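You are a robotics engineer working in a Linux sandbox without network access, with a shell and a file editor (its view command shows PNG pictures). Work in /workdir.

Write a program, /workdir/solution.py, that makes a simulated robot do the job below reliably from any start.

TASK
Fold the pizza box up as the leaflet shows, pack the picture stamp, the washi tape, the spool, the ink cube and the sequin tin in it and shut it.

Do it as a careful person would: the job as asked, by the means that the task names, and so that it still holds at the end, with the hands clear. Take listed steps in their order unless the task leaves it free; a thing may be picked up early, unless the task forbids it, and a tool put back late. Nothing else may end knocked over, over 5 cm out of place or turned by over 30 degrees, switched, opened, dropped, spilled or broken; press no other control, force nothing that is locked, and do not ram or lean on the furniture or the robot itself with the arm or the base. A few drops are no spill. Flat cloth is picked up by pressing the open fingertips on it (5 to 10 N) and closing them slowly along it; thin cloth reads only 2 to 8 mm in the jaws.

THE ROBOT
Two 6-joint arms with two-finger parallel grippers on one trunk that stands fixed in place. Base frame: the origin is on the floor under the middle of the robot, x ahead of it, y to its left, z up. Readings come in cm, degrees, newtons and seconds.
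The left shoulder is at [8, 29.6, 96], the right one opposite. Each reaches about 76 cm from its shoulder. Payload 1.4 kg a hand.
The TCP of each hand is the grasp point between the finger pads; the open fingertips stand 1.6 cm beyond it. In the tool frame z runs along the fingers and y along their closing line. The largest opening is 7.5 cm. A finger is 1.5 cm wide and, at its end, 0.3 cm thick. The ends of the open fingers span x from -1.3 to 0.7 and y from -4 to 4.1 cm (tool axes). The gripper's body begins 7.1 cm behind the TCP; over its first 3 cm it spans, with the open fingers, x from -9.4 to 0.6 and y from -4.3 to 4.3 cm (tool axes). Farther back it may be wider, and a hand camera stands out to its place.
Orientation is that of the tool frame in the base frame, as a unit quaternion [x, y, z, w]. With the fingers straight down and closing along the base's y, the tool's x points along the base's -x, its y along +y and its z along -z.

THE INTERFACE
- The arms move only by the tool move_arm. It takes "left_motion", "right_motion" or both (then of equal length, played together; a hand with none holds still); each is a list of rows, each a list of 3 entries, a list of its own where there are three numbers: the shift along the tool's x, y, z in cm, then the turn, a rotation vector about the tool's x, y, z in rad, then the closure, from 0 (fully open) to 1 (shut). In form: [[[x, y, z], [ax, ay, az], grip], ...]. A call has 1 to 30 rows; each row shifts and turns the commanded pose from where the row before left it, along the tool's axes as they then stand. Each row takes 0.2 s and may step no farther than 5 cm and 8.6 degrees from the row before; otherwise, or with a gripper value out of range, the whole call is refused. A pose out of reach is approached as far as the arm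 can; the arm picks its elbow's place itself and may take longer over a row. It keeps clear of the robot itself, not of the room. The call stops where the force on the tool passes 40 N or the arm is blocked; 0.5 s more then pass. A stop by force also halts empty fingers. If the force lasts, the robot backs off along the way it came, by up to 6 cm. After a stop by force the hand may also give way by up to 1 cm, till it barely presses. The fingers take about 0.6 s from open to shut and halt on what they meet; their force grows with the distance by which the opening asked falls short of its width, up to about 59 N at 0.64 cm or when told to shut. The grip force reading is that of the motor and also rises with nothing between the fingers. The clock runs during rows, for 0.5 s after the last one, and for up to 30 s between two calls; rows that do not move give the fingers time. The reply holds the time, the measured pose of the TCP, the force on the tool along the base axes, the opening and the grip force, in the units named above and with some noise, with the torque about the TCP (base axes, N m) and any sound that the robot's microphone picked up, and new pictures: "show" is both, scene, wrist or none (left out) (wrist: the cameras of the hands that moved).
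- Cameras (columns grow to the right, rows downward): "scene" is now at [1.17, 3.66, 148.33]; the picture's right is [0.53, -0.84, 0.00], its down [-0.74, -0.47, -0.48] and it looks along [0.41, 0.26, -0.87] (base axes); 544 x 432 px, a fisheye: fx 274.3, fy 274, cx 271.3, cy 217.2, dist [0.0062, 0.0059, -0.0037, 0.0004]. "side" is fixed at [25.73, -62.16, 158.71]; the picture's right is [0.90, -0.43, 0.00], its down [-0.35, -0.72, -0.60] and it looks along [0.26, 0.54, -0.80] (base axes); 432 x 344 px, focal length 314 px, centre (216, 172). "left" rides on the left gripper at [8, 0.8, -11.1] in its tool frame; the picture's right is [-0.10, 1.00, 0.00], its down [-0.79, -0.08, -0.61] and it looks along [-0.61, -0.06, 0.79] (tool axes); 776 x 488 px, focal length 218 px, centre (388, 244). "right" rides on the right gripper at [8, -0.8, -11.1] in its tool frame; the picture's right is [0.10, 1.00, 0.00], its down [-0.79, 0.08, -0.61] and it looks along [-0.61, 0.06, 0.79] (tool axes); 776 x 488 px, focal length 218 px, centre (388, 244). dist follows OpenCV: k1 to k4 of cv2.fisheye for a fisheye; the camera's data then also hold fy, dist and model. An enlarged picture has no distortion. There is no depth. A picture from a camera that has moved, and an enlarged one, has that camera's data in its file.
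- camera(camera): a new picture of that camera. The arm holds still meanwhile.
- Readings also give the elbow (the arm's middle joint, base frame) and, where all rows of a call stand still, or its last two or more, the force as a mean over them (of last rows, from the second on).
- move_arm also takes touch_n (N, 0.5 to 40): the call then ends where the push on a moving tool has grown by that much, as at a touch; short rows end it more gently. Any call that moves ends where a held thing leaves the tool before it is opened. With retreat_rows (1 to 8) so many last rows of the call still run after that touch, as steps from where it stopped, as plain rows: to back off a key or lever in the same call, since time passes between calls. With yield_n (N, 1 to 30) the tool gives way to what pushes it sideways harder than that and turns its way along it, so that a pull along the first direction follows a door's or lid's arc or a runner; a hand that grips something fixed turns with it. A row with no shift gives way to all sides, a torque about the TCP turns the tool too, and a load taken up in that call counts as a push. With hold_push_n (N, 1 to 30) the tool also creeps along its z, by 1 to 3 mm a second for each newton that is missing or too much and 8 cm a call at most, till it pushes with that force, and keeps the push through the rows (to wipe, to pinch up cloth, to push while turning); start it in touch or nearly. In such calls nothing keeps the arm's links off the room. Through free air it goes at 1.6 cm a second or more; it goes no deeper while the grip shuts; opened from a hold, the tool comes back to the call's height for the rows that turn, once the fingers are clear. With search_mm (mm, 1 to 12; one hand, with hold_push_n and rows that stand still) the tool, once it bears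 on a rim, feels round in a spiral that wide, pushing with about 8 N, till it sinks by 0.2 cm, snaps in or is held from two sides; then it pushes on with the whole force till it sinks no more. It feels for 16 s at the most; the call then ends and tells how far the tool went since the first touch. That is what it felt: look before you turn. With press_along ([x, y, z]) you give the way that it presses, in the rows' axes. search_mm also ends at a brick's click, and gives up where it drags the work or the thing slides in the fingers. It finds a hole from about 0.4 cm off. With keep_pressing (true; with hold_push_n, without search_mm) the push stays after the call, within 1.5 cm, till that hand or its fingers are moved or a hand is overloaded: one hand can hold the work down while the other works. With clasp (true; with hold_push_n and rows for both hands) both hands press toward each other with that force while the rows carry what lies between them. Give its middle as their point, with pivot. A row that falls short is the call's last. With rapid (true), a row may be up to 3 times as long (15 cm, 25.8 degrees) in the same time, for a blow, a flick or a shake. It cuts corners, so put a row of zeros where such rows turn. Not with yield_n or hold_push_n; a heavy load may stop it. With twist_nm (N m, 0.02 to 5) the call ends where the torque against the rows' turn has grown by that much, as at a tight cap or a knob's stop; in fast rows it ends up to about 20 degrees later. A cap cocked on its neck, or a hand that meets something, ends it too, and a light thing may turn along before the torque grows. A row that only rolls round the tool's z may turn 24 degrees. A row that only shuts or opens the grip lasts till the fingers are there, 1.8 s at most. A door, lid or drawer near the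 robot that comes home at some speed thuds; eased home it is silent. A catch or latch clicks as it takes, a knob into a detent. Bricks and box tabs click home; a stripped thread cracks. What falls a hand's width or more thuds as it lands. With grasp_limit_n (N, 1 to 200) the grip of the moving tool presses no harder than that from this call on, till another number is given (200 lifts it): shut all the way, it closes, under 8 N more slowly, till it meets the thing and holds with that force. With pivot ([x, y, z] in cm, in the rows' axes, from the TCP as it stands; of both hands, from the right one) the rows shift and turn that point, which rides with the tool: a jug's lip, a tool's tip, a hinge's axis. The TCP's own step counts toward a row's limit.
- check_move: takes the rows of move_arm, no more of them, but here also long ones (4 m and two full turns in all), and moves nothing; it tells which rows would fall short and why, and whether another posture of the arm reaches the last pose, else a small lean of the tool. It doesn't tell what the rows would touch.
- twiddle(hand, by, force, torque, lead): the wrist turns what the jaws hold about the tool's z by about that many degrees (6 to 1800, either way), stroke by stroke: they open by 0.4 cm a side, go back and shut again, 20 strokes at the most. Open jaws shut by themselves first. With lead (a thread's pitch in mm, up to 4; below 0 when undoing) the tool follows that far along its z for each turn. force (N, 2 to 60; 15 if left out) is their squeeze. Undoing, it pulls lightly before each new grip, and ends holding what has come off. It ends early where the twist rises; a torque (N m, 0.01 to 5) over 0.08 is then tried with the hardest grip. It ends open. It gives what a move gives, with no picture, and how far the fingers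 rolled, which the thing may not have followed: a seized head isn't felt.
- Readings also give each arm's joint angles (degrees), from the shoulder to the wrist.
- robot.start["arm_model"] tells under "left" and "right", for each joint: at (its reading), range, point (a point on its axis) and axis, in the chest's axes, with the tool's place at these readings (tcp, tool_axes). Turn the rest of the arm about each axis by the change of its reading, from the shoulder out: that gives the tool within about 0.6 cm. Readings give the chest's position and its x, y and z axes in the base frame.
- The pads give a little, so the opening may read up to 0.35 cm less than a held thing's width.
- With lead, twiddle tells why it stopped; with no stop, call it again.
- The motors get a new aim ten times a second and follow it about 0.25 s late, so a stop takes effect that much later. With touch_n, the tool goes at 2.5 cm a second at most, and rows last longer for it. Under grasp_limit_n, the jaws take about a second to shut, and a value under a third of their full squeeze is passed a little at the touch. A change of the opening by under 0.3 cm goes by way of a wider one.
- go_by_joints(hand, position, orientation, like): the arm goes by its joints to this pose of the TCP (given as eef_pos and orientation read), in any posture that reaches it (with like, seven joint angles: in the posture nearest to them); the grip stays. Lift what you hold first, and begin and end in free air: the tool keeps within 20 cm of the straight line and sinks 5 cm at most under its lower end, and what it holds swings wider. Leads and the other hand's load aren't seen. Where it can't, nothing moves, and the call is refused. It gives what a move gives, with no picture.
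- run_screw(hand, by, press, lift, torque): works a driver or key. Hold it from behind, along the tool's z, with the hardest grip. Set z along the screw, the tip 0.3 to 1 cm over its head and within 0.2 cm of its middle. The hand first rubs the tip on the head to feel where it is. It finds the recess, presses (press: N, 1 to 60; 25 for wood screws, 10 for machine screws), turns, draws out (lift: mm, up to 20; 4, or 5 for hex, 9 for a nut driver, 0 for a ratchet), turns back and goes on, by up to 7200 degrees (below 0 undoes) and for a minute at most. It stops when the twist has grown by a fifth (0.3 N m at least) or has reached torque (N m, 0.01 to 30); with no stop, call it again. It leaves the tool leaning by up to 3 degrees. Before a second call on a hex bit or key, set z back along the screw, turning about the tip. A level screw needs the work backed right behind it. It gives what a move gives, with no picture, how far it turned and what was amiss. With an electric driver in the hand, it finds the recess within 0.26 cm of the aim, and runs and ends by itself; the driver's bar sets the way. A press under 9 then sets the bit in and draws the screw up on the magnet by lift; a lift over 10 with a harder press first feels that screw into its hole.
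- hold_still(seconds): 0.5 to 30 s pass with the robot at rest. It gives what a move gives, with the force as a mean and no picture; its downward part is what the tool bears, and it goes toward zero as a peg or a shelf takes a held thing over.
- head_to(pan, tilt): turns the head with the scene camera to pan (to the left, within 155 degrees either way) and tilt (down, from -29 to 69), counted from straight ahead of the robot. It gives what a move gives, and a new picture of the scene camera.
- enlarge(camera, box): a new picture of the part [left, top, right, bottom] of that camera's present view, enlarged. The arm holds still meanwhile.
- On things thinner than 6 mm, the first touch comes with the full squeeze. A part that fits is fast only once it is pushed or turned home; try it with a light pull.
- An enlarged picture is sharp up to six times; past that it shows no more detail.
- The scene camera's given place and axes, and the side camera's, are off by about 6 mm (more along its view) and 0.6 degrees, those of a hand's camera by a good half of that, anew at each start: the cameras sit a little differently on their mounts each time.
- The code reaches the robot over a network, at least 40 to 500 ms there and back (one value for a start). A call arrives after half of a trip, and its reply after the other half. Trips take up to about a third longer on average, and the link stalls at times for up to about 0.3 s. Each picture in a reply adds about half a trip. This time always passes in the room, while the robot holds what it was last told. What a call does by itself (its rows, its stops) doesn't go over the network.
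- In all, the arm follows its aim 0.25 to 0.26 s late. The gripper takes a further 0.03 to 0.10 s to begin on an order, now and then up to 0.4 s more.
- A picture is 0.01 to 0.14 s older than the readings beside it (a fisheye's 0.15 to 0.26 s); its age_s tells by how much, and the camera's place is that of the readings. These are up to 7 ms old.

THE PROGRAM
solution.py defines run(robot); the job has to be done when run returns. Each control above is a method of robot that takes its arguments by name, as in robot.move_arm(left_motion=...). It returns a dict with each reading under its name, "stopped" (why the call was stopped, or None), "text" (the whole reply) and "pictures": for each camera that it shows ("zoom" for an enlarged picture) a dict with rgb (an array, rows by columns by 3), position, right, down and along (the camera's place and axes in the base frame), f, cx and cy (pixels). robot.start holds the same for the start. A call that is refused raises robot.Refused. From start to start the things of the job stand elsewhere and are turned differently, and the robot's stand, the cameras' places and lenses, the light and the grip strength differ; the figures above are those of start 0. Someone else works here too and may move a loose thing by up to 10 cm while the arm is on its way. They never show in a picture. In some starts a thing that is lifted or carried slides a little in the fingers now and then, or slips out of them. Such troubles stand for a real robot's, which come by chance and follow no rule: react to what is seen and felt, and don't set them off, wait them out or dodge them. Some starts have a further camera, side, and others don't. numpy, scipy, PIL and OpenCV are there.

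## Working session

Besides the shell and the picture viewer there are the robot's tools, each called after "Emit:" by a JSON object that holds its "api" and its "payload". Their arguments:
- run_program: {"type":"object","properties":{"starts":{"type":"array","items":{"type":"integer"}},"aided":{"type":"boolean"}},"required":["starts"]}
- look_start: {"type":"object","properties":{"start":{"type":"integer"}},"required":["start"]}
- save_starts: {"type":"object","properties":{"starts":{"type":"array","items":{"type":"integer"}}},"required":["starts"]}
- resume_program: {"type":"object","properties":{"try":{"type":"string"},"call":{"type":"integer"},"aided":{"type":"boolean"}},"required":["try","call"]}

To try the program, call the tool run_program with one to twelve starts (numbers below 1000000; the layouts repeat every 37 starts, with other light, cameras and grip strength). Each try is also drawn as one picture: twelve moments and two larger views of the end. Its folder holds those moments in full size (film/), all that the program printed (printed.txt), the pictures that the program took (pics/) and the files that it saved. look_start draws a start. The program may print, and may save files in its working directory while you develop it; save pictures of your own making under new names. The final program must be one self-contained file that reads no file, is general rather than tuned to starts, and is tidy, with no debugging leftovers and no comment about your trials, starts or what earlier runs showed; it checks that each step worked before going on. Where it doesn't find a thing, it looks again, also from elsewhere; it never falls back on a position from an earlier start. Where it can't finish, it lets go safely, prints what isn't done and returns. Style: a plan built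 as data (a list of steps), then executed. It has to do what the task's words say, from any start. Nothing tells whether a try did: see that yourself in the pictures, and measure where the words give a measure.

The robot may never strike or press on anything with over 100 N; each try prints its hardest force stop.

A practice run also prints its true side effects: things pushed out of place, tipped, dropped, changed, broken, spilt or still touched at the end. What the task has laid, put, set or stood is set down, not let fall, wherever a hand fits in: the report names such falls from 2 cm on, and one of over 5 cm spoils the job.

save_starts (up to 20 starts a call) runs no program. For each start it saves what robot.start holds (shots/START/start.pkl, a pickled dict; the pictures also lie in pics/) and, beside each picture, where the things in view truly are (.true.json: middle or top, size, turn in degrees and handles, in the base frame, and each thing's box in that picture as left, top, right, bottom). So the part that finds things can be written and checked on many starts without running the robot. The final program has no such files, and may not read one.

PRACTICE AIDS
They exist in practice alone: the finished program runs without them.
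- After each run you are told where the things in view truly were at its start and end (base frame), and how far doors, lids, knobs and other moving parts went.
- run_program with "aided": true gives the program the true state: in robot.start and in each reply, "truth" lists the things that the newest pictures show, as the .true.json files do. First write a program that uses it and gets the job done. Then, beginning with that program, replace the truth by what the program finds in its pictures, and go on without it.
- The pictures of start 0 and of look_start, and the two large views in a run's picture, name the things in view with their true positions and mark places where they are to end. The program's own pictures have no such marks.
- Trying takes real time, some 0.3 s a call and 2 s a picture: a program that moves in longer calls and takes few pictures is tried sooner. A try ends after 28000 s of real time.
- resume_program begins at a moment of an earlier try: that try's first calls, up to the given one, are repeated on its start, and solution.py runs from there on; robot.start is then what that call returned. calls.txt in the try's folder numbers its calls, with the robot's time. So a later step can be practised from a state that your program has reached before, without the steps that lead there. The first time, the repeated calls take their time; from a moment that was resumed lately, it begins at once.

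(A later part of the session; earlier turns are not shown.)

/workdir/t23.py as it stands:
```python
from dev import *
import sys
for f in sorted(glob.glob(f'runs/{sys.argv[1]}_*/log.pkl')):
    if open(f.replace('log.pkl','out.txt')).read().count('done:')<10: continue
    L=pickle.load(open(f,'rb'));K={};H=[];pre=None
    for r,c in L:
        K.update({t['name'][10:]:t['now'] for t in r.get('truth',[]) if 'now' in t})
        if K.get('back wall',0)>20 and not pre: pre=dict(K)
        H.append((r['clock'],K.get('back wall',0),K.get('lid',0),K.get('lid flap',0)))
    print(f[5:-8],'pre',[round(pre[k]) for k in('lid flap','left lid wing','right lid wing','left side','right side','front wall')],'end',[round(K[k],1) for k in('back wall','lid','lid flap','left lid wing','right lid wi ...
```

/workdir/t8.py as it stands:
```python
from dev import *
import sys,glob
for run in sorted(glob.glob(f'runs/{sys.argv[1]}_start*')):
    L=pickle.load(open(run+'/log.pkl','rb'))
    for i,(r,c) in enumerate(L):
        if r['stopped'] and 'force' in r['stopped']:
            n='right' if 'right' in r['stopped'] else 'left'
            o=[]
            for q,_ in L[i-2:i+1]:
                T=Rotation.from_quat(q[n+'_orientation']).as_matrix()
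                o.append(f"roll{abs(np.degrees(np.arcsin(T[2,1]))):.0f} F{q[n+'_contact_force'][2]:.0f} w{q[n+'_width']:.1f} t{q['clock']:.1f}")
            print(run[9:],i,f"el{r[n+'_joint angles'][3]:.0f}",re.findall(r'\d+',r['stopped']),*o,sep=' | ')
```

```bash
cd /workdir && cat src/g_find.py src/w_main.py
```

```text
# Finding things on the table.


def from_above(pic, low, high, height, step):
    """A grid of points at a height, and the logarithms of the colours that the picture shows there."""
    x, y = np.mgrid[low[0]:high[0]:step, low[1]:high[1]:step]
    points = np.stack([x, y, np.full_like(x, height)], -1)
    return points, np.log(sample(pic["rgb"], project(pic, points)).astype(np.float32) + 10)


def best_cover(points, layers, reach, yaws, merit=sum):
    """The place where shapes cover most; layers pairs each map of gains with a shape's weight at given points."""
    step = points[1, 0, 0] - points[0, 0, 0]
    offsets = np.moveaxis(np.indices((2 * int(reach / step) + 1,) * 2) - int(reach / step), 0, -1) * step
    found = []
    for yaw in yaws:
        local = offsets @ spin(Z * yaw)[:2, :2]
        score = merit([cv2.filter2D(gain.astype(np.float32), -1, shape(local).astype(np.float32),
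                                    borderType=cv2.BORDER_CONSTANT) for gain, shape in layers])
        found.append((float(score.max()), *points.reshape(-1, 3)[score.argmax(), :2], yaw))
    return max(found)[0], vec(*max(found)[1:])


def find_layout(pic):
    """The flat blank and the room around it, from the head camera; None if they do not show."""
    step = 0.5
    points, logs = from_above(pic, (10, -80), (90, 70), TABLE, step)
    x, y = points[..., 0], points[..., 1]
    warmth, light = logs[..., 0] - logs[..., 2], logs[..., 1]
    middle = (x > 38) & (x < 62) & (abs(y) < 35)
    plain = np.median(logs[middle & (warmth < np.percentile(warmth[middle], 25))], 0)
    warmth, light = warmth - plain[0] + plain[2], light - plain[1]
    warmth *= 0.55 / np.clip(np.percentile(warmth[middle], 90), 0.2, 0.6)
    grey = (abs(warmth) < 0.2) & (light > -0.45)
    near = x[np.argmax(np.convolve(grey[:, abs(y[0] + 5) < 40].mean(1) > 0.15, np.ones(16), "valid") == 16), 0]
    left = y[0, grey[(x[:, 0] > near) & (x[:, 0] < near + 45)].mean(0) > 0.35].max(initial=0)
    dark = cv2.dilate(((light < -0.6) & (warmth < 0.25)).astype(np.uint8), np.ones((5, 5))) > 0
    known = (x > near) & ~dark
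    gain = np.where(y < left, np.clip((warmth - 0.3) / 0.12, -1, 1), -1) * known

    def blank(xy, margin=0.05):
        return np.any([inside(outline, xy, margin) for *_, outline in PANELS.values()], 0)

    area, place = best_cover(points, [(gain, blank)], 36, range(0, 360, 3))
    taken = blank((points[..., :2] - place[:2]) @ spin(Z * place[2])[:2, :2], 2.0)
    gain = np.where(grey | (y > left) | taken & (gain > 0) | (x < near), -1, 1) * ~dark
    board_area, board = best_cover(points, [(gain, lambda xy: (abs(xy) < BOARD / 2).all(-1))], 16, range(0, 180, 3))
    if area * step ** 2 < 650 or board_area * step ** 2 < 220:
        return None
    room = Room(near, near + 35, board)
    busy = cv2.morphologyEx(logs, cv2.MORPH_GRADIENT, np.ones((3, 3))).max(-1) > 0.35
    behind = busy & ~taken & (room.off_board(points) > 3) & (x > near + 26) & (y > -35) & (y < 25)
    room.far = min(room.far, np.sort(np.r_[x[behind], [np.inf] * 20])[15])
    return flat_box(*place), room


def disc(radius):
    return lambda xy: np.linalg.norm(xy, axis=-1) < radius


def ring(inner, outer):
    return lambda xy: disc(outer)(xy) & ~disc(inner)(xy)


def bar(length, width, y=0.0):
    return lambda xy: (abs(xy - (0, y)) < (length / 2, width / 2)).all(-1)


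def frame(inner, outer):
    return lambda xy: bar(outer, outer)(xy) & ~bar(inner, inner)(xy)


# A thing to pack: its size, the turn after which it looks the same (0 if round), its place in the box, the least
# likeness to know it by, and its marks: a colour, a depth below the top, a shape, and a weight for or against it.
Good = namedtuple("Good", "name size symmetry slot least marks")

GOODS = [
    Good("ink cube", (3.4, 3.4, 2.0), 90, (-3.0, -4.0), 0.2,
         [("teal", 0, bar(3.4, 3.4), 1), ("teal", 0, frame(3.4, 4.4), -0.7), ("teal", 0, ring(4, 5), -6)]),
    Good("spool", (3.8, 3.8, 3.0), 0, (-2.6, 0.35), 0.17,
         [("wood", 0, ring(0.5, 1.9), 1.5), ("red", 0, disc(1.9), -3), ("red", 2, disc(1.7), 0.3),
          ("shade", 0, disc(0.3), 0.7), ("shade", 0, ring(0.45, 0.9), -0.5), ("pink", 0, disc(4), -4)]),
    Good("washi tape", (4.2, 4.2, 1.8), 0, (-2.9, 5.1), 0.2,
         [("pink", 0, ring(1.4, 2.1), 0.8), ("pink", 0, disc(1.3), -1), ("pink", 0, ring(2.2, 2.8), -0.7)]),
    Good("sequin tin", (4.4, 4.4, 2.2), 0, (3.0, -2.4), 0.33,
         [("yellow", 0, disc(1.85), 1), ("yellow", 0, ring(1.9, 2.4), -2), ("yellow", 0, ring(2.5, 4.5), -3),
          ("teal", 0, ring(1.9, 2.6), -6)]),
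    Good("picture stamp", (5.0, 3.6, 2.2), 360, (3.1, 3.9), 0.2,
         [("green", 0, bar(3.6, 0.4, 0.12), 0.5), ("green", 0, bar(5.4, 2.4), -1),
          ("salmon", 0, bar(3.6, 0.4, -0.48), 0.5), ("salmon", 0, bar(5.4, 2.4), -1)]),
]


def colours(logs):
    """How much of each colour (0 to 1) shows at each point, measured against the brown of the card nearby."""
    tints = np.stack([logs[..., 0] - logs[..., 1], logs[..., 1] - logs[..., 2], logs[..., 1]], -1)
    usual = vec(0.25, 0.33, np.median(logs[..., 1]))
    brown = (abs(tints - usual)[..., :2] < 0.18).all(-1)
    red, yellow, light = np.moveaxis(tints - np.median(np.vstack([tints[brown], [usual] * 200]), 0), -1, 0)
    signs = {"teal": [-4 * red - 1.8, 3 * light + 3], "pink": [7 * red, -7 * yellow - 1.3, 4 * light + 2.4],
             "yellow": [5 * (yellow - red) - 0.85, 10 * yellow - 0.6, 7 * red + 2.8, 4 * light + 1.6],
             "green": [-5 * red, 5 * yellow], "salmon": [7 * red, -7 * yellow],
             "red": [5 * red - 1, -3 * light - 1.5], "shade": [0.4 - 1.2 * light],
             "wood": [2 - 9 * abs(red), 2 - 8 * abs(yellow), 4 * light + 3]}
    return {name: np.min(values, 0).clip(0, 1) for name, values in signs.items()}


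def find_good(pic, good, near, reach, ground):
    """The foot and yaw of a thing within reach of a point; None if it does not show. ground(point) is a height."""
    def share(shape):
        return lambda xy: shape(xy) / shape(xy).sum()

    def merit(shares):
        return np.prod([part.clip(0) ** weight if weight > 0 else np.exp(weight * part)
                        for part, (*_, weight) in zip(shares, good.marks)], 0)

    place, yaws = vec(*near[:2], 0), np.arange(0, good.symmetry or 1, 10)
    for step, window in ((0.16, reach), (0.07, 1.0)):
        top = ground(place * (1, 1, 0)) + good.size[2]
        maps = {depth: from_above(pic, place - window - 5, place + window + 5, top - depth, step)
                for _, depth, *_ in good.marks}
        shown = {depth: colours(logs) for depth, (_, logs) in maps.items()}
        layers = [(shown[depth][colour], share(shape)) for colour, depth, shape, _ in good.marks]
        score, place = best_cover(maps[0][0], layers, 5, yaws, merit)
        yaws = place[2] + (np.arange(-8, 9, 2) if good.symmetry else yaws)
    return (vec(*place[:2], top - good.size[2]), place[2]) if score > good.least else None


# The job.

FINGERTIPS = [300, 165, 476, 275]
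PARKED = {name: (vec(32, 42 * s, 97), hand_turn(20 * s, 20, 20 * s), WIDEST) for name, s in (("left", 1), ("right", -1))}


class Job:
    """What is known of the table, the box and the goods, and the work on them."""

    def __init__(self, robot):
        self.robot, self.body = robot, Body(robot)
        self.box = self.room = self.resting = self.taken = None
        self.drift, self.doubt, self.spans = (2, 2, 4), (0.7, 0.7, 0.6, 3, 3, 2), {}
        self.parked = set()
        self.goods, self.packed = {}, {}

    def overview(self, pan=0):
        self.let_go()
        return self.robot.head_to(pan=pan, tilt=62)["pictures"]["scene"]

    def close_up(self, point):
        scene = self.overview()
        u, v = np.clip(project(scene, point), 85, np.array(scene["rgb"].shape[1::-1]) - 85).astype(int).tolist()
        return self.robot.enlarge(camera="scene", box=[u - 80, v - 80, u + 80, v + 80])["pictures"]["zoom"]

    def picture(self, arm):
        pic = arm.view(self.robot.camera(camera=arm.name)["pictures"][arm.name])
        return shifted(pic, arm.tip, arm.error_at(*arm.pose()))

    def in_box(self, point):
        return abs(self.box.local(point)[:2]).max() < 8

    def ground(self, point):
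        return TABLE + CARD if self.in_box(point) else BOARD_TOP if self.room.off_board(point) < 0.3 else TABLE

    def survey(self):
        """Finds the blank and the table's edges from above, and then lets each hand find its own errors."""
        found = next(filter(None, (find_layout(self.overview(pan)) for pan in (0, -20, 20))), None)
        if not found:
            raise Trouble("the flat box or the goods board is not to be seen")
        self.box, self.room = found
        rough, sightings = place_of(self.box), []
        for arm in sorted(self.body.arms, key=lambda arm: np.linalg.norm(arm.pivots[0] - self.box.point(0, 4))):
            self.park(self.other(arm))
            pics = []
            for aside in (20, 0, -20, 45, -45):
                self.go(arm, arm.pointing(self.box.point(0, 4), aside))
                pics.append(self.robot.enlarge(camera=arm.name, box=FINGERTIPS)["pictures"]["zoom"])
                arm.mount = find_mount(arm, pics) if len(pics) > 2 else None
                if arm.mount is not None:
                    break
            else:
                raise Trouble(f"the {arm.name} camera does not show the fingertips")
            for pose in (None, *self.room.viewpoints(arm, self.box, 8)):
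                if pose:
                    self.go(arm, pose)
                self.drift = (0.7, 0.7, 1.5) if pose else (2, 2, 4)
                if self.look(arm, views=[None]) if pose else self.look(arm):
                    sightings.append((arm, arm.pose(), arm.error_at(*arm.pose()), place_of(self.box)))
                    self.box = placed(self.box, calibrate(self.body.arms, sightings, rough))
        self.doubt = (0.2, 0.2, 0.2, 0.7, 0.7, 0.35)

    def expect(self, changes, shift=1.0, swivel=2.5):
        """Notes what a move should have done. The next look seeks each crease between its old and its new angle."""
        for name, angle in changes.items():
            low, high = self.spans.get(name, (self.box[name] - 20, self.box[name] + 25))
            self.spans[name] = (min(low, angle - 20), max(high, angle + 25))
        self.box = self.box.but(changes)
        self.drift = np.maximum(self.drift, (shift, shift, swivel))

    def glance(self, arm):
        """Fits the box to a new picture of a hand's camera: the box, the hand's error and how well they match."""
        pic = arm.view(self.robot.camera(camera=arm.name)["pictures"][arm.name])
        loose = {**dict(zip(("x", "y", "yaw"), self.drift)), **{name: 15 if name in self.spans else 1.5 for name in CREASES}}
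        error = arm.error_at(*arm.pose()) - 0.4 * arm.error
        fit = Fit(Sight(pic, self.box, self.room), self.box, arm.tip, error, self.doubt, loose)
        found = fit.solve(self.spans)
        if found[2].get("all", 0) < 0.65:
            fit.roam(5, 15)
            found = max(found, fit.solve(self.spans), key=lambda option: option[2].get("all", 0) + 0.05 * (option is found))
        return found

    def look(self, arm, views=(None, 0, 45, -45)):
        """Measures the box with a hand's camera; from farther off and from other sides if it does not show well."""
        back = None
        for aside in views:
            if aside is not None:
                back = back or (*arm.true(*arm.command[:2]), arm.command[2])
                self.park(self.other(arm))
                doubted = np.mean([MIDDLES[NAMES.index(name)] for name in self.spans or ["floor"]], 0)
                self.go(arm, (*arm.pointing(self.box.point(*0.7 * doubted[:2]), aside)[:2], back[2]))
            box, error, match = self.glance(arm)
            if match.get("all", 0) > 0.55:
                break
            if len(views) == 1:
                return False
        else:
            raise Trouble("the box does not look as it should")
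        self.box, arm.error = box, arm.error + error - arm.error_at(*arm.pose())
        self.drift = (0.2, 0.2, 0.4)
        self.spans = {name: span for name, span in self.spans.items() if match.get(name, 0) < 0.5}
        if back:
            self.go(arm, back)
        return True

    def in_room(self, pose):
        """Where a pose given for a box at the origin lies now."""
        spins, tips = spread(place_of(self.box)[None], pose[0][None])
        return tips[0, 0], spins[0] @ pose[1], pose[2]

    def other(self, arm):
        return self.body.arms[arm is self.body.left]

    def go(self, arm, pose):
        """Brings an arm to a pose, over everything that stands on the table."""
        self.unsteady(arm)
        self.parked.discard(arm)
        height = max(TABLE + 7, self.box.carry(MARK_AT, MARK_PANEL)[:, 2].max() + 2 if self.box else 0)
        tip, turn = arm.pose()
        if np.linalg.norm((pose[0] - tip)[:2]) < 4 and np.linalg.norm(unspin(turn.T @ pose[1])) < 8:
            height = pose[0][2]
        if not (self.body.travel(arm, pose, height) or self.body.travel(arm, pose, height)):
            raise Blocked(f"the {arm.name} arm could not get to its place")

    def park(self, arm):
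        if arm not in self.parked:
            self.go(arm, PARKED[arm.name])
            self.parked.add(arm)

    def steady(self, arm, rest):
        """Has an arm press the box to the table, or keep out of the way if there is no rest for it."""
        if rest is None:
            self.park(arm)
        elif not self.resting or self.resting[:2] != (arm, rest.key):
            worker = self.other(arm)
            if hand_gap([self.in_room(pose) for pose in rest.poses], (worker.tip, worker.turn, 0)) < 8:
                self.park(worker)
            self.go(arm, self.in_room(rest.poses[0]))
            self.look(arm)
            tip, turn, width = self.in_room(rest.poses[1])
            if rest.key[0] == "press":
                self.body.move(arm, (tip + 0.7 * Z, turn, width), (tip + 0.15 * Z, turn, width),
                               *(arm.pressing((tip, turn, width), -force * Z) for force in (5, 10)), pace=1.5)
                self.body.hold_down(arm, 12)
            else:
                self.body.move(arm, self.in_room(rest.poses[0]), (tip, turn, width), *[(tip, turn, 0)] * 4, pace=1.5,
                               grasp_limit_n=200)
            self.resting = (arm, rest.key, (tip, turn, width))

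    def unsteady(self, arm, height=4.3):
        """Takes an arm off the box, if it steadies it."""
        if self.resting and self.resting[0] is arm:
            _, key, (tip, turn, width) = self.resting
            self.resting = None
            if key[0] == "press":
                self.body.move(arm, (tip + 0.7 * Z, turn, width), pace=1)
            else:
                self.body.move(arm, *[(tip, turn, width)] * 3, (tip + height * Z, turn, width), pace=1)

    def let_go(self):
        for arm in self.body.arms:
            self.park(arm)

    def shift_box(self, arm, way, goal):
        self.park(self.other(arm))
        self.go(arm, self.in_room(way.poses[0]))
        self.look(arm)
        move, start = self.body.move, place_of(self.box)
        over, on = map(self.in_room, way.poses)
        if way.key[0] == "press":
            step = (goal - start) * (1, 1, 0)
            goal = start + step
            pushed = [arm.pressing((on[0] + share * (step + 1.6 * unit(step)), *on[1:]), -Z * 11)
                      for share in (0, 0, 0.25, 0.5, 0.75, 1, 1)]
            move(arm, over, (on[0] + 0.5 * Z, *on[1:]))
            move(arm, *pushed, (on[0] + step + 0.5 * Z, *on[1:]), pace=1.0)
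            self.box = placed(self.box, goal)
        else:
            move(arm, over, on, (*on[:2], 0), grasp_limit_n=200)
            path = []
            for share in np.linspace(0, 1, 7):
                self.box = placed(self.box, start + share * wrap(goal - start))
                path.append((*self.in_room(way.poses[1])[:2], 0))
            move(arm, *path, pace=1.5, swing=5)
            move(arm, *[self.in_room(way.poses[1])] * 2)
        move(arm, self.in_room(way.poses[0]))
        self.expect({}, 1.5, 4)

    def ready(self, tasks, later):
        """One of the tasks with an arm, a way and a rest for it.

        The box is moved first if none can be reached, or if it has crept too near the table's edge.
        Where no place suits, the arms may go a little nearer to their limits.
        """
        arms, room = self.body.arms, self.room
        for moves_left in range(5, -1, -1):
            origin, here = placed(self.box, (0, 0, 0)), place_of(self.box)
            wanted, needed = [task.ways(origin) for task in tasks], tasks[0].next_ways(origin)
            choices = ((task, room.choose(arms, ways, here, self.resting)) for task, ways in zip(tasks, wanted))
            choice = next(((task, *choice) for task, choice in choices if choice), None)
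            if choice and room.footing(here[None])[0] > 4.5 and (not needed or room.choose(arms, needed, here)):
                return choice
            coming = [task.ways(origin) for task in later]
            found = moves_left and (room.better_place(arms, self.box, wanted, needed, coming)
                                    or needed and not choice and room.better_place(arms, self.box, wanted, None, coming))
            if found:
                self.shift_box(*found)
            elif choice:
                return choice
            elif room.slack > 6:
                break
            room.slack += 4 * (not found or moves_left == 2)
        raise Trouble(f"the {tasks[0].name} cannot be reached")

    def work(self, tasks, later):
        """Does the tasks of one step in whichever order suits. A way that turns out to be blocked is given up."""
        tasks, blocks = [task for task in tasks if not task.done(self)], 0
        while tasks:
            try:
                task, arm, way, rest = self.ready(tasks, later)
                others = [other for other in tasks if other is not task]
                self.finish(task, arm, way, rest, others or later)
                tasks, self.room.barred, self.room.slack = others, set(), 0
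            except Blocked:
                blocks += 1
                if blocks > 10:
                    raise
                self.room.barred.add(self.taken)
                self.let_go()
                self.expect({})

    def take(self, task, arm, way, rest):
        self.taken = arm, way.key, rest and rest.key
        task.approach(self, arm, way, rest)

    def finish(self, task, arm, way, rest, later):
        """Attempts a task until it is seen to be done."""
        self.take(task, arm, way, rest)
        for _ in range(task.attempts):
            if task.done(self):
                return
            _, arm, way, rest = self.ready([task], later)
            if (arm, way.key, rest and rest.key) != self.taken or self.far_from(arm, way) or rest and not self.resting:
                self.take(task, arm, way, rest)
            stops = self.body.stops
            task.attempt(self, arm, way.key)
            if self.body.stops > stops:
                self.unsteady(self.other(arm))
            task.check(self, arm, way)
        if not task.done(self):
            raise Trouble(f"the {task.name} did not come right in {task.attempts} attempts")

    def far_from(self, arm, way):
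        return np.linalg.norm(self.in_room(way.poses[0])[0] - arm.tip) > 4


def make_plan():
    """The steps in the leaflet's order: what each is called, and its tasks."""
    packing = [Pack(good) for good in GOODS]
    return [
        ("stand the sides up", [Fold(f"{hand} side", 5.13, 62, 140) for hand in ("right", "left")]),
        ("crease the sides", [PressSide(f"{hand} side") for hand in ("right", "left")]),
        ("turn the ears in", [TurnEar(f"{hand} {end} ear", *angles)
                              for end, *angles in (("back", 85, 163), ("front", 82, 157)) for hand in ("right", "left")]),
        ("raise the front wall", [RaiseFront()]),
        ("roll the inner wall into its slots", [RollIn()]),
        ("stand the wings up", [Fold(f"{hand} wing", 4.28, 87, 163, (-2, 0, 2)) for hand in ("right", "left")]),
        ("stand the flap up", [Fold("flap", 4.18, 51, 83, (-3, 0, 3), 3)]),
        ("pack the goods", packing),
        ("set right any that have shifted", packing),
        ("raise the back wall", [LiftLid()]),
        ("shut the lid", [ShutLid()]),
        ("press the tabs home", [PressRidge()]),
    ]


def run(robot):
    job, plan = Job(robot), make_plan()
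    finished = 0
    try:
        job.survey()
        for task in dict.fromkeys(task for _, tasks in plan for task in tasks):
            task.prepare(job)
        for title, tasks in plan:
            job.work(tasks, next((later for _, later in plan[finished:] if later is not tasks), []))
            finished += 1
            print("done:", title)
    except (Trouble, robot.Refused) as trouble:
        print(f"stopped, as {trouble}; not done:", ", ".join(title for title, _ in plan[finished:]))
    job.let_go()
```

```bash
cd /workdir && cat src/d_arm.py src/a_geom.py e0.py
```

```text
# The arms. A pose is that of the point midway between the fingertips.

TIP = vec(0, 0, 1.6)
CAMERA = vec(8.5, 0, -13)
HEEL = vec(-9.4, 0, -12)
WIDEST = 7.5
JOINTS = [0, 1, 3, 4, 5, 6]
STIFFNESS = vec(250, 280, 300, 20, 17, 12)  # N m per radian
SCATTER = vec(0.15, 0.15, 0.15, 0.4, 0.4, 0.4)  # of the hand's error about what the offsets of its joints explain


class Trouble(Exception):
    """A step could not be done."""


class Blocked(Trouble):
    """An arm could not get to its place."""


class Stopped(Exception):
    """A move was stopped, and the attempt has to be broken off."""


def hand_turn(yaw, lean=0.0, lean_to=0.0):
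    """Fingers down and the hand's back facing yaw, then leant so that the tips lead toward lean_to."""
    return spin(np.cross(toward(lean_to), Z) * lean) @ spin(Z * yaw) @ DOWN


class Arm:
    """One arm: its kinematics, its last command, and how far it truly lies from its readings."""

    def __init__(self, name, start):
        model = start["arm_model"][name]
        self.name = name
        self.zero, self.range, self.axes = (np.array(model[k])[JOINTS] for k in ("at", "range", "axis"))
        self.pivots = np.array(model["point"])[JOINTS] + start["chest position"]
        self.zero_turn = Rotation.from_matrix(np.array(model["tool_axes"]).T).as_matrix()
        self.zero_tip = np.array(model["tcp"]) + start["chest position"] + self.zero_turn @ TIP
        wrist = self.pivots[5] + self.axes[5] * ((self.pivots[4] - self.pivots[5]) @ self.axes[5])
        self.wrist = (wrist - self.zero_tip) @ self.zero_turn
        self.links = np.diff(np.vstack([self.pivots[:4], wrist]) @ (toward(self.bearing(wrist)) + 1j * Z))
        self.zero_posture = self.posture(self.zero_tip, self.zero_turn)
        self.signs = np.sign(wrap(self.posture(*self.forward(self.zero + 1)[:2]) - self.zero_posture))
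        self.offsets, self.error, self.mount = np.zeros(6), np.zeros(6), None
        self.read(start)
        self.command = (self.tip, self.turn, self.width)

    def read(self, reply):
        self.turn = Rotation.from_quat(reply[self.name + "_orientation"]).as_matrix()
        self.tip = reply[self.name + "_eef_pos"] + self.turn @ TIP
        self.width = reply[self.name + "_width"]
        self.squeeze = reply[self.name + "_grasp_force"]
        self.force = np.array(reply[self.name + "_contact_force"])
        self.joints = np.array(reply[self.name + "_joint angles"])[JOINTS]

    def leverage(self, tip, turn):
        """How far one degree at each joint shifts and turns the hand at a pose."""
        joints = self.solve(tip, turn)[0]
        _, _, pivots, axes = self.forward(self.joints if np.isnan(joints).any() else joints)
        return np.c_[np.radians(np.cross(axes, tip - pivots)), axes]

    def error_at(self, tip, turn):
        """The shift and turn from the reading to a true pose: by the joints' offsets, and what the last look added."""
        return self.offsets @ self.leverage(tip, turn) + self.error

    def true(self, tip, turn):
        pose = tip, turn
        for _ in range(3):
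            error = self.error_at(*pose)
            pose = tip + error[:3], spin(error[3:]) @ turn
        return pose

    def as_read(self, tip, turn):
        error = self.error_at(tip, turn)
        return tip - error[:3], spin(-error[3:]) @ turn

    def pose(self):
        return self.true(self.tip, self.turn)

    def bearing(self, point):
        return heading(point - self.pivots[0])

    def forward(self, joints):
        turn, shift, pivots, axes = np.eye(3), np.zeros(3), [], []
        for pivot, axis, change in zip(self.pivots, self.axes, joints - self.zero):
            pivots.append(turn @ pivot + shift)
            axes.append(turn @ axis)
            step = spin(axes[-1] * change)
            turn, shift = step @ turn, step @ (shift - pivots[-1]) + pivots[-1]
        return turn @ self.zero_tip + shift, turn @ self.zero_turn, np.array(pivots), np.array(axes)

    def posture(self, tip, turn):
        """The six angles that the links make at given poses; nan where these are out of reach."""
        wrist = tip + turn @ self.wrist - self.pivots[0]
        out = unit(wrist * (1, 1, 0))
        across, fingers = np.cross(Z, out), turn[..., 2]
        hand = np.angle((fingers * out).sum(-1) + 1j * fingers[..., 2])
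        shoulder, upper, fore, last = self.links
        span = (wrist * out).sum(-1) + 1j * wrist[..., 2] - shoulder - abs(last) * np.exp(1j * hand)
        bend = (abs(span) ** 2 - abs(upper) ** 2 - abs(fore) ** 2) / (2 * abs(upper * fore))
        elbow = -np.arccos(np.where(abs(bend) < 1, bend, np.nan))
        rise = np.angle(span / (abs(upper) + abs(fore) * np.exp(1j * np.nan_to_num(elbow))))
        axle = np.cross(fingers, across)
        roll = np.arctan2((axle * turn[..., 1]).sum(-1), (axle * turn[..., 0]).sum(-1))
        return np.degrees(np.stack([np.arctan2(out[..., 1], out[..., 0]), rise, elbow, hand - rise - elbow,
                                    np.arcsin((fingers * across).sum(-1).clip(-1, 1)), roll], -1))

    def solve(self, tip, turn):
        """The joints' readings for true poses, and their least distance from a limit (below 0: out of reach)."""
        middle = self.range.mean(1)
        bent = self.signs * (self.posture(tip, turn) - self.zero_posture)
        joints = middle + wrap(self.zero + bent - self.offsets - middle)
        margin = (self.range[:, 1] - middle - abs(joints - middle) - (0, 0, 27, 0, 0, 0)).min(-1)
        from_trunk = np.min([(tip + turn @ part)[..., 0] - x for part, x in ((self.wrist, 23), (CAMERA, 19), (HEEL, 21.5))], 0)
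        return joints, np.nan_to_num(np.minimum(margin, 8 * from_trunk), nan=-60.0)

    def margin(self, pose):
        return self.solve(*pose[:2])[1]

    def forearm(self, tip, turn):
        """Three points along the forearm at given poses."""
        bearing, rise, elbow = np.exp(1j * np.radians(np.moveaxis(self.posture(tip, turn), -1, 0)[:3, ..., None]))
        shoulder, upper, fore, _ = self.links
        side = shoulder + rise * (abs(upper) + abs(fore) * elbow * vec(0.33, 0.66, 1))
        return self.pivots[0] + np.stack([side.real * bearing.real, side.real * bearing.imag, side.imag], -1)

    def raised(self, pose, height):
        """The pose lifted to at least this height, leant outward as far as the wrist needs for that."""
        tip = pose[0] + Z * max(0, height - pose[0][2])
        turns = [spin(np.cross(toward(self.bearing(tip)), Z) * lean) @ pose[1] for lean in range(0, 50, 7)]
        return tip, next((turn for turn in turns if self.margin((tip, turn)) > 1), pose[1]), pose[2]

    def pointing(self, point, aside=0.0):
        """A pose from which the hand's camera has a clear view of a point on the table."""
        bearing = self.bearing(point)
        turns = [hand_turn(bearing + aside, lean, bearing) for lean in range(0, 61, 10)]
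        poses = [(point - distance * turn[:, 2] + 4 * Z, turn, WIDEST) for distance in range(8, 45, 6) for turn in turns]
        return max(poses, key=lambda pose: min(4, self.margin(pose)))

    def pressing(self, pose, force, point=None):
        """The pose to command so that the soft arm rests at the given one, pushing at a point."""
        tip, turn, width = pose
        leverage = self.leverage(tip, turn)
        moment = np.cross(np.zeros(3) if point is None else point - tip, force)
        give = np.degrees(leverage @ np.r_[np.degrees(force), moment] / 100 / STIFFNESS) @ leverage
        return tip + give[:3], spin(give[3:]) @ turn, width

    def view(self, pic):
        return dict(pic, position=pic["position"] + self.turn @ self.mount)


def find_mount(arm, pics):
    """How far the hand's camera sits from its given place, from where the open fingertips stay dark in all pictures."""
    pic = pics[-1]
    grey = np.max([cv2.GaussianBlur(one["rgb"].max(2), (0, 0), 1.2) for one in pics], 0)
    scale = pic["f"] / 14.6
    corners = [arm.tip + arm.turn @ vec(0.55, y, -0.05) for y in (-3.92, 3.92)]
    rays = []
    for corner in corners:
        u, v = project(pic, corner)
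        left, top = max(0, int(u - 1.2 * scale)), max(0, int(v - 1.2 * scale))
        patch = grey[top:int(v + 1.6 * scale), left:int(u + 1.2 * scale)]
        dark = patch < (np.percentile(patch, 3) + np.percentile(patch, 65)) / 2
        _, labels, stats, _ = cv2.connectedComponentsWithStats(
            cv2.morphologyEx(dark.astype(np.uint8), cv2.MORPH_OPEN, np.ones((5, 5))))
        if len(stats) < 2:
            return None
        rows, columns = np.nonzero(labels == 1 + stats[1:, 4].argmax())
        rays.append(ray(pic, left + columns[rows < rows.min() + 0.08 * scale].mean(), top + rows.min() - 1))
    depths = np.linalg.lstsq(np.c_[-rays[0], rays[1]], corners[1] - corners[0], rcond=None)[0]
    eyes = [corner - depth * r for corner, depth, r in zip(corners, depths, rays)]
    mount = arm.turn.T @ (np.mean(eyes, 0) - pic["position"])
    return mount if np.linalg.norm(eyes[0] - eyes[1]) < 0.2 and np.linalg.norm(mount) < 1.5 else None


def calibrate(arms, sightings, rough):
    """Sets the offsets of all joints from looks at the blank, and tells its true place.

    A sighting holds the arm, its true pose and its error as found, and the place found with them.
    """
    rows, values = np.zeros((len(sightings), 15, 6)), np.zeros((len(sightings), 6))
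    for row, value, (arm, (tip, turn), error, place) in zip(rows, values, sightings):
        along = np.array([(*X, 0, 0, 0), (*Y, 0, 0, 0), (*np.radians(np.cross(Z, tip - place)), *Z)])
        first = 6 * arms.index(arm)
        row[first:first + 6], row[12:] = arm.leverage(tip, turn) / SCATTER, -along / SCATTER
        value[:] = (error - wrap(place - rough) @ along) / SCATTER
    trust = np.ones(len(sightings))
    for _ in range(4):
        found = np.linalg.solve(np.einsum("k,kia,kja->ij", trust, rows, rows) + np.eye(15) / 1.5 ** 2,
                                np.einsum("k,kia,ka->i", trust, rows, values))
        trust = 1 / (1 + ((values - found @ rows) ** 2).sum(1) / 20)
    for arm, offsets in zip(arms, found[:12].reshape(2, 6)):
        arm.offsets, arm.error = offsets, np.zeros(6)
    return rough + found[12:]


class Body:
    """The robot's moves, in true poses."""

    def __init__(self, robot):
        self.robot = robot
        self.left, self.right = self.arms = [Arm(name, robot.start) for name in ("left", "right")]
        self.reply = robot.start
        self.clicks = self.stops = 0

    def note(self, reply):
        self.reply = reply
        self.clicks += str(reply.get("heard")).count("click")
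        for arm in self.arms:
            arm.read(reply)

    def move_both(self, paths, pace=3.0, swing=8.0, **options):
        """Moves arms through their lists of (tip, turn, opening), pace cm and swing degrees to a row."""
        rows, passed = {arm: [] for arm in paths}, {arm: [] for arm in paths}
        for poses in zip(*paths.values()):
            goals = {arm: (*arm.as_read(tip, turn), width) for arm, (tip, turn, width) in zip(paths, poses)}
            legs = {arm: (goal[0] - arm.command[0], unspin(arm.command[1].T @ goal[1])) for arm, goal in goals.items()}
            count = int(max(max(np.linalg.norm(s) / pace, np.linalg.norm(t) / swing) for s, t in legs.values())) + 1
            for arm, (shift, turning) in legs.items():
                tip, turn, width = arm.command
                step = spin(turning / count)
                for opening in np.linspace(width, goals[arm][2], count + 1)[1:]:
                    rows[arm].append([(turn.T @ shift / count + TIP - step @ TIP).tolist(),
                                      np.radians(turning / count).tolist(),
                                      float(np.clip(1 - opening / WIDEST, 0, 1))])
                    tip, turn = tip + shift / count, turn @ step
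                    passed[arm].append((*arm.true(tip, turn), opening))
                arm.command = goals[arm]
        for first in range(0, max(map(len, rows.values())), 30):
            self.note(self.robot.move_arm(
                **{arm.name + "_motion": rows[arm][first:first + 30] for arm in rows}, **options))
            if self.reply["stopped"] or "out of reach" in self.reply["text"]:
                for arm in rows:
                    arm.command = (arm.tip, arm.turn, arm.command[2])
                slipped = re.search(r"row (\d+).*held thing", self.reply["stopped"] or "")
                if slipped:
                    rest = {arm: poses[min(first + int(slipped[1]), len(poses) - 1):] for arm, poses in passed.items()}
                    for arm in rows:
                        arm.command = (arm.tip, arm.turn, rest[arm][0][2])
                    return self.move_both(rest, **options)
                self.stops += 1
                if "other arm" in (self.reply["stopped"] or ""):
                    raise Blocked("the arms are in each other's way")
                return False
        return True

    def move(self, arm, *poses, **options):
        return self.move_both({arm: poses}, **options)

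    def back_off(self, arm, width, height=5):
        """Opens the jaws where the hand has been stopped, and lifts it."""
        tip, turn = arm.pose()
        self.move(arm, *[(tip + 0.4 * Z, turn, width)] * 3, (tip + height * Z, turn, width), pace=1)

    def wait(self, seconds):
        self.note(self.robot.hold_still(seconds=seconds))

    def hold_down(self, arm, force):
        """Has an arm press straight down from where it is, and go on so until it is moved."""
        tip, turn, width = arm.command
        self.move(arm, *[(*arm.true(tip, turn), width)] * 10, hold_push_n=force, press_along=(-turn[2]).tolist(),
                  keep_pressing=True)
        arm.command = (arm.tip, arm.turn, width)

    def bear_down(self, arm, poses, force):
        """Presses at one pose after the other, until the push is felt."""
        for pose in poses:
            if not self.move(arm, arm.pressing(pose, force), pace=0.4) or arm.force[2] > -0.9 * force[2]:
                break

    def travel(self, arm, pose, height=TABLE + 9):
        """Goes up to a safe height, over by the joints' own way, and down to the pose."""
        here = (*arm.true(*arm.command[:2]), arm.command[2])
        rise, drop = arm.raised(here, height), arm.raised(pose, height)
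        (first, ok), (last, _) = (arm.solve(*end[:2]) for end in (rise, drop))
        first = first if ok > -5 else arm.joints
        way = []
        for share in np.linspace(0, 1, int(np.nan_to_num(np.abs(last - first).max()) / 24) + 2)[1:-1]:
            way.append(arm.raised((*arm.true(*arm.forward(first + share * (last - first))[:2]), pose[2]), height))
        arrived = self.move(arm, rise, *way, drop, pose, pace=4.5)
        if np.linalg.norm(arm.tip - arm.command[0]) > 0.6 or np.linalg.norm(unspin(arm.turn.T @ arm.command[1])) > 2:
            arm.command = (arm.tip, arm.turn, arm.command[2])
            arrived = self.move(arm, pose)
        return arrived


import re
from collections import namedtuple
from itertools import product

import cv2
import numpy as np
from scipy.spatial.transform import Rotation

# Geometry. Lengths are in cm, angles in degrees.

X, Y, Z = np.eye(3)
DOWN = np.diag([-1.0, 1.0, -1.0])
TABLE = 74.0
CARD = 0.28
BOARD = np.array([15.0, 27.0])
BOARD_TOP = TABLE + 0.8


def vec(*numbers):
    return np.array(numbers, float)


def sin(angle):
    return np.sin(np.radians(angle))


def cos(angle):
    return np.cos(np.radians(angle))


def wrap(angle):
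    return (angle + 180) % 360 - 180


def heading(v):
    return float(np.degrees(np.arctan2(v[1], v[0])))


def toward(angle):
    return vec(cos(angle), sin(angle), 0)


def unit(v):
    return v / (np.linalg.norm(v, axis=-1, keepdims=True) + 1e-12)


def spin(turn):
    """Rotation matrix of a rotation vector given in degrees."""
    return cv2.Rodrigues(np.radians(np.asarray(turn, float)))[0]


def unspin(matrix):
    return np.degrees(Rotation.from_matrix(matrix).as_rotvec())


def project(pic, points):
    d = np.asarray(points, float) - pic["position"]
    x, y, z = d @ pic["right"], d @ pic["down"], d @ pic["along"]
    if pic.get("model") == "fisheye":
        r = np.hypot(x, y) + 1e-9
        t = np.arctan2(r, z)
        s = t * (1 + sum(k * t ** (2 * i + 2) for i, k in enumerate(pic["dist"]))) / r
        return np.stack([pic["cx"] + pic["f"] * x * s, pic["cy"] + pic["fy"] * y * s], -1)
    z = np.maximum(z, 1e-3)
    return np.stack([pic["cx"] + pic["f"] * x / z, pic["cy"] + pic["f"] * y / z], -1)


def ray(pic, u, v):
    return unit(pic["along"] + (pic["right"] * (u - pic["cx"]) + pic["down"] * (v - pic["cy"])) / pic["f"])


def sample(image, uv):
    uv = np.clip(uv, -1e4, 1e4).astype(np.float32)
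    return cv2.remap(image, uv[..., 0], uv[..., 1], cv2.INTER_LINEAR)


def shifted(pic, about, error):
    """The picture with its camera shifted by error[:3] and turned about a point by error[3:]."""
    turn = spin(error[3:])
    out = dict(pic, position=about + error[:3] + turn @ (pic["position"] - about))
    out.update({axis: turn @ pic[axis] for axis in ("right", "down", "along")})
    return out


LOG=[];DATA=[];PICS=[];CALLS=[0];LAST={}
import builtins,traceback
def print(*a):
    with open('out.txt','a') as f: builtins.print(*a,file=f)
_note=Body.note
def note(s,r):
    _note(s,r);LOG.append(({k:v for k,v in r.items() if k!='pictures'},{a.name:a.command for a in s.arms}))
    if r['stopped'] or 'out of reach' in r['text']: print('  !!',len(LOG),str(r['stopped'])[:60],[l[:80] for l in r['text'].split('\n') if 'out of reach' in l])
    if r.get('heard'): print('  ))',len(LOG),str(r['heard'])[:60])
Body.note=note
def flush():
    pickle.dump(LOG,open('log.pkl','wb'));pickle.dump(DATA,open('data.pkl','wb'));pickle.dump(PICS,open('pics.pkl','wb'))
def jpg(pic): return dict(pic,rgb=cv2.imencode('.jpg',pic['rgb'],[1,97])[1])
def short(s): return s.replace('right ','R').replace('left ','L').replace('front e','fe').replace('back e','be')
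def known(T): return {TN.get(n,n):t['now'] for t in T if 'now' in t for n in [t['name'].replace('pizza box','').strip()]}
_glance=Job.glance
def glance(job,arm):
    d=dict(expected=dict(job.box),spans=dict(job.spans),drift=job.drift,tip=arm.tip,turn=arm.turn,before=arm.error_at(*arm.pose())-.4*arm.error,model=arm.error_at(*arm.pose())-arm.error,offsets={a.name:a.offsets for a in job.body.arms},arm=arm.name,call=len(LOG),width=arm.width,joints=arm.joints,room=dict(vars(job.room),barred=set()),
           mounts={a.name:a.mount for a in job.body.arms},both={a.name:a.error for a in job.body.arms},resting=job.resting and (job.resting[0].name,*job.resting[1:]),commands={a.name:a.command for a in job.body.arms},clicks=job.body.clicks,goods=dict(job.goods))
    out=box,e,m=_glance(job,arm);r=job.robot.last;T=r.get('truth',[]);K=known(T)
    DATA.append(dict(d,pic=jpg(arm.view(r['pictures'][arm.name])),box=dict(box),error=e,truth=T,match=m,n=CALLS[0]))
    ch=[k for k in box if abs(wrap(box[k]-LAST.get(k,0)))>(.9 if k in('x','y') else 3)]
    LAST.update({k:box[k] for k in ch})
    bad=[f'{k} {box[k]:.0f}!={K[k]:.0f}' for k in K if abs(box[k]-K[k])>6]
    if ch or bad or m.get('all',0)<.65: print(f" L{len(DATA)-1} c{CALLS[0]}/{len(LOG)} t{job.body.reply['clock']:.0f} {arm.name[0]} m{m.get('all',0):.1f}",short(' '.join([f'{k} {box[k]:.0f}' for k in ch]+bad)))
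    return out
Job.glance=glance
_sb=Job.shift_box
def sb(job,arm,way,goal):
    print('shift',arm.name,way.key,place_of(job.box).round(0),goal.round(0));_sb(job,arm,way,goal)
Job.shift_box=sb
class Counted:
    def __init__(s,r): s.r=r;s.start=r.start;s.Refused=r.Refused;patch(r)
    def __getattr__(s,n):
        def call(**k):
            CALLS[0]+=1;s.last=r=getattr(s.r,n)(**k)
            if n in('head_to','enlarge') or n=='camera' and KEEP[0]: PICS.append(dict(n=CALLS[0],call=n,args=k,truth=r.get('truth'),pic=jpg(list(r['pictures'].values())[0])))
            return r
        return call
KEEP=[0]
_spot=Pack.spot
def spot(s,pic,near,reach):
    f=_spot(s,pic,near,reach);T={t['name']:t for t in s.job.robot.last.get('truth',[])}
    PICS.append(dict(n=CALLS[0],call='spot',good=s.name,near=near,reach=reach,found=f,truth=T,pic=jpg(pic)))
    print(' spot',CALLS[0],s.name,f and f[0].round(1),f and s.name in T and (f[0]-T[s.name]['centre'])[:2].round(1));return f
Pack.spot=spot
def resumed(robot,d):
    job=Job(robot);job.box=Box(d['box']);job.room=Room(0,0,0);vars(job.room).update(d['room']);job.drift=(.3,.3,1);job.doubt=(.2,.2,.2,.7,.7,.35);job.body.clicks=d['clicks'];job.goods=d['goods']
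    for a in job.body.arms: a.mount=np.array(d['mounts'][a.name]);a.error=np.array(d['both'][a.name]);a.offsets=np.array(d['offsets'][a.name]);a.command=tuple(map(np.array,d['commands'][a.name]))
    if d['resting']: job.resting=(getattr(job.body,d['resting'][0]),d['resting'][1],tuple(map(np.array,d['resting'][2])))
    CALLS[0]=d['n'];return job
def steps(job,first,last=99):
    plan=make_plan()
    for t in plan[7][1]: t.job=job
    for i in range(first,min(last,len(plan))):
        job.work(plan[i][1],[t for _,l in plan[i+1:i+2] for t in l if l is not plan[i][1]]);print('done',plan[i][0])
_run=run
def run(robot):
    try: main(Counted(robot))
    except Trouble as t: print('TROUBLE',t)
    except Exception: print(traceback.format_exc()[-900:])
    finally: flush()
```

```bash
cd /workdir && ls runs | grep ^100; cat t19.py t24.py t17.py; python3 t23.py '100*'; python3 t8.py 100 | tail -30
```

```text
100_start10
100_start16
100_start17
100_start21
100_start22
100_start24
100_start25
100_start26
100_start27
100_start34
100_start35
100_start9
from dev import *
import sys
run,n=sys.argv[1:3];name=sys.argv[5]
L=pickle.load(open(f'runs/{run}/log.pkl','rb'))
st=pickle.load(open(f'shots/{int(run.split("start")[1])%37}/start.pkl','rb'));a=Arm(n,st)
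for i in range(int(sys.argv[3]),int(sys.argv[4])):
    r,c=L[i];a.read(r);T={t['name']:t for t in r.get('truth',[])}.get(name)
    print(i,a.force.round(0),a.tip.round(1),(c[n][0]-a.tip).round(1),a.turn[:,2].round(2),a.width,round(c[n][2],1),a.squeeze,T and (T['centre'],T['tilt']),(r['stopped'] or '')[:150])
from dev import *
import sys
for run in sys.argv[1:]:
    L=pickle.load(open(f'runs/{run}/log.pkl','rb'));last={};print(run,[l.split()[1] for l in open(f'runs/{run}/out.txt') if ' back ' in l and l[1]=='L'][:3])
    for i,(r,c) in enumerate(L):
        K={t['name']:t for t in r.get('truth',[])};B=K.get('pizza box');o=[]
        for g in GOODS:
            if B and g.name in K:
                p=((np.array(K[g.name]['centre'])-B['centre'])@spin(Z*B['yaw']));d=p[:2]-g.slot
                if abs(d).max()<4 and p[2]<2 and np.linalg.norm(d-last.get(g.name,99))>.35: o.append(g.name[:5]+' %+.1f,%+.1f'%tuple(d));last[g.name]=d
        if o: print('  ',i,'tilt',B['tilt'],*o)
from dev import *
import sys
P=pickle.load(open(f'runs/{sys.argv[1]}/pics.pkl','rb'))
ns=list(map(int,sys.argv[2:]));ims=[]
for p in P:
    if p['call']=='spot' and p['n'] in ns:
        im=cv2.imdecode(p['pic']['rgb'],1);pic=dict(p['pic'],rgb=im)
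        if p['found']:
            g=[g for g in GOODS if g.name==p['good']][0]
            for u,v in project(pic,rim(g,*p['found'])): cv2.circle(im,(int(u),int(v)),1,(0,255,0),-1)
        ims.append(cv2.resize(im,(int(im.shape[1]*488/im.shape[0]),488)))
rows=[np.hstack(ims[i:i+2]) for i in range(0,len(ims),2)];w=max(r.shape[1] for r in rows)
Image.fromarray(np.vstack([np.pad(r,((0,0),(0,w-r.shape[1]),(0,0))) for r in rows])).save('pics/m.png')
100_start10 pre [64, 90, 98, 90, 90, 90] end [87.7, 94.6, 83.7, 90.0, 96.9, 90.1, 89.9, 89.5] [176, 180, 181, 181, 182, 182, 182, 182]
100_start16 pre [67, 95, 89, 89, 89, 90] end [87.5, 92.3, 86.1, 94.5, 89.1, 89.0, 89.4, 89.5] [169, 179, 179, 181, 181, 181, 181, 180]
100_start17 pre [62, 90, 90, 89, 89, 90] end [87.6, 93.5, 84.9, 89.4, 89.9, 89.3, 89.4, 89.5] [176, 180, 180, 181, 181, 182, 182, 182]
100_start21 pre [62, 90, 97, 89, 90, 90] end [87.7, 94.4, 83.8, 90.1, 96.8, 89.6, 89.7, 89.6] [168, 166, 181, 181, 182, 182, 182, 182]
100_start22 pre [62, 90, 97, 89, 89, 89] end [87.6, 94.1, 84.2, 90.0, 96.0, 89.6, 89.6, 89.5] [169, 172, 180, 180, 182, 182, 182, 182]
100_start24 pre [63, 90, 89, 89, 91, 90] end [87.6, 93.9, 84.5, 90.1, 88.8, 89.5, 91.1, 89.5] [170, 174, 180, 180, 181, 182, 182, 182]
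100_start25 pre [62, 95, 90, 90, 90, 89] end [87.6, 93.8, 84.6, 93.7, 89.7, 89.5, 89.4, 89.5] [169, 173, 180, 180, 182, 182, 182, 182]
100_start27 pre [58, 90, 96, 90, 90, 90] end [87.8, 93.8, 84.5, 90.4, 95.7, 89.7, 89.6, 89.5] [173, 180, 180, 182, 182, 182, 182, 182]
100_start35 pre [61, 88, 97, 89, 89, 90] end [87.7, 94.0, 84.3, 88.0, 96.3, 89.6, 89.5, 89.5] [176, 180, 180, 182, 182, 182, 182, 182]
100_start9 pre [60, 89, 90, 89, 89, 90] end [87.7, 94.6, 85.1, 88.9, 89.7, 89.7, 89.7, 89.5] [182, 182, 182, 182, 182, 182, 182, 182]
start21 | 106 | el125 | ['2', '40'] | roll4 F21 w7.4 t249.3 | roll3 F27 w7.5 t250.7 | roll4 F6 w7.2 t251.5
start22 | 195 | el114 | ['2', '40'] | roll13 F32 w5.6 t436.3 | roll21 F25 w4.8 t438.5 | roll24 F14 w4.7 t439.5
start22 | 486 | el64 | ['2', '40'] | roll3 F19 w7.5 t1135.2 | roll3 F27 w7.5 t1137.1 | roll2 F7 w7.1 t1138.0
start24 | 416 | el82 | ['3', '40'] | roll3 F19 w7.5 t994.7 | roll2 F25 w7.5 t996.1 | roll2 F8 w7.0 t997.2
start25 | 149 | el100 | ['7', '40'] | roll0 F23 w6.5 t367.1 | roll8 F20 w6.3 t369.7 | roll17 F2 w5.8 t372.2
start25 | 214 | el94 | ['4', '40'] | roll7 F21 w6.0 t512.6 | roll16 F21 w5.4 t515.0 | roll21 F3 w5.1 t516.4
start26 | 97 | el96 | ['5', '40'] | roll7 F17 w6.2 t277.9 | roll15 F19 w5.8 t280.9 | roll23 F3 w5.1 t282.9
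start27 | 169 | el108 | ['5', '40'] | roll8 F25 w6.3 t363.2 | roll16 F22 w5.8 t365.2 | roll22 F2 w5.3 t366.7
start35 | 113 | el139 | ['2', '40'] | roll30 F16 w1.3 t285.8 | roll24 F12 w0.8 t287.3 | roll28 F9 w0.8 t288.7
start9 | 78 | el85 | ['4', '40'] | roll16 F19 w6.0 t219.5 | roll24 F24 w5.5 t221.4 | roll30 F1 w5.1 t222.9
start9 | 400 | el120 | ['2', '40'] | roll5 F27 w7.5 t1077.0 | roll4 F27 w7.5 t1078.1 | roll5 F10 w7.2 t1079.1
```

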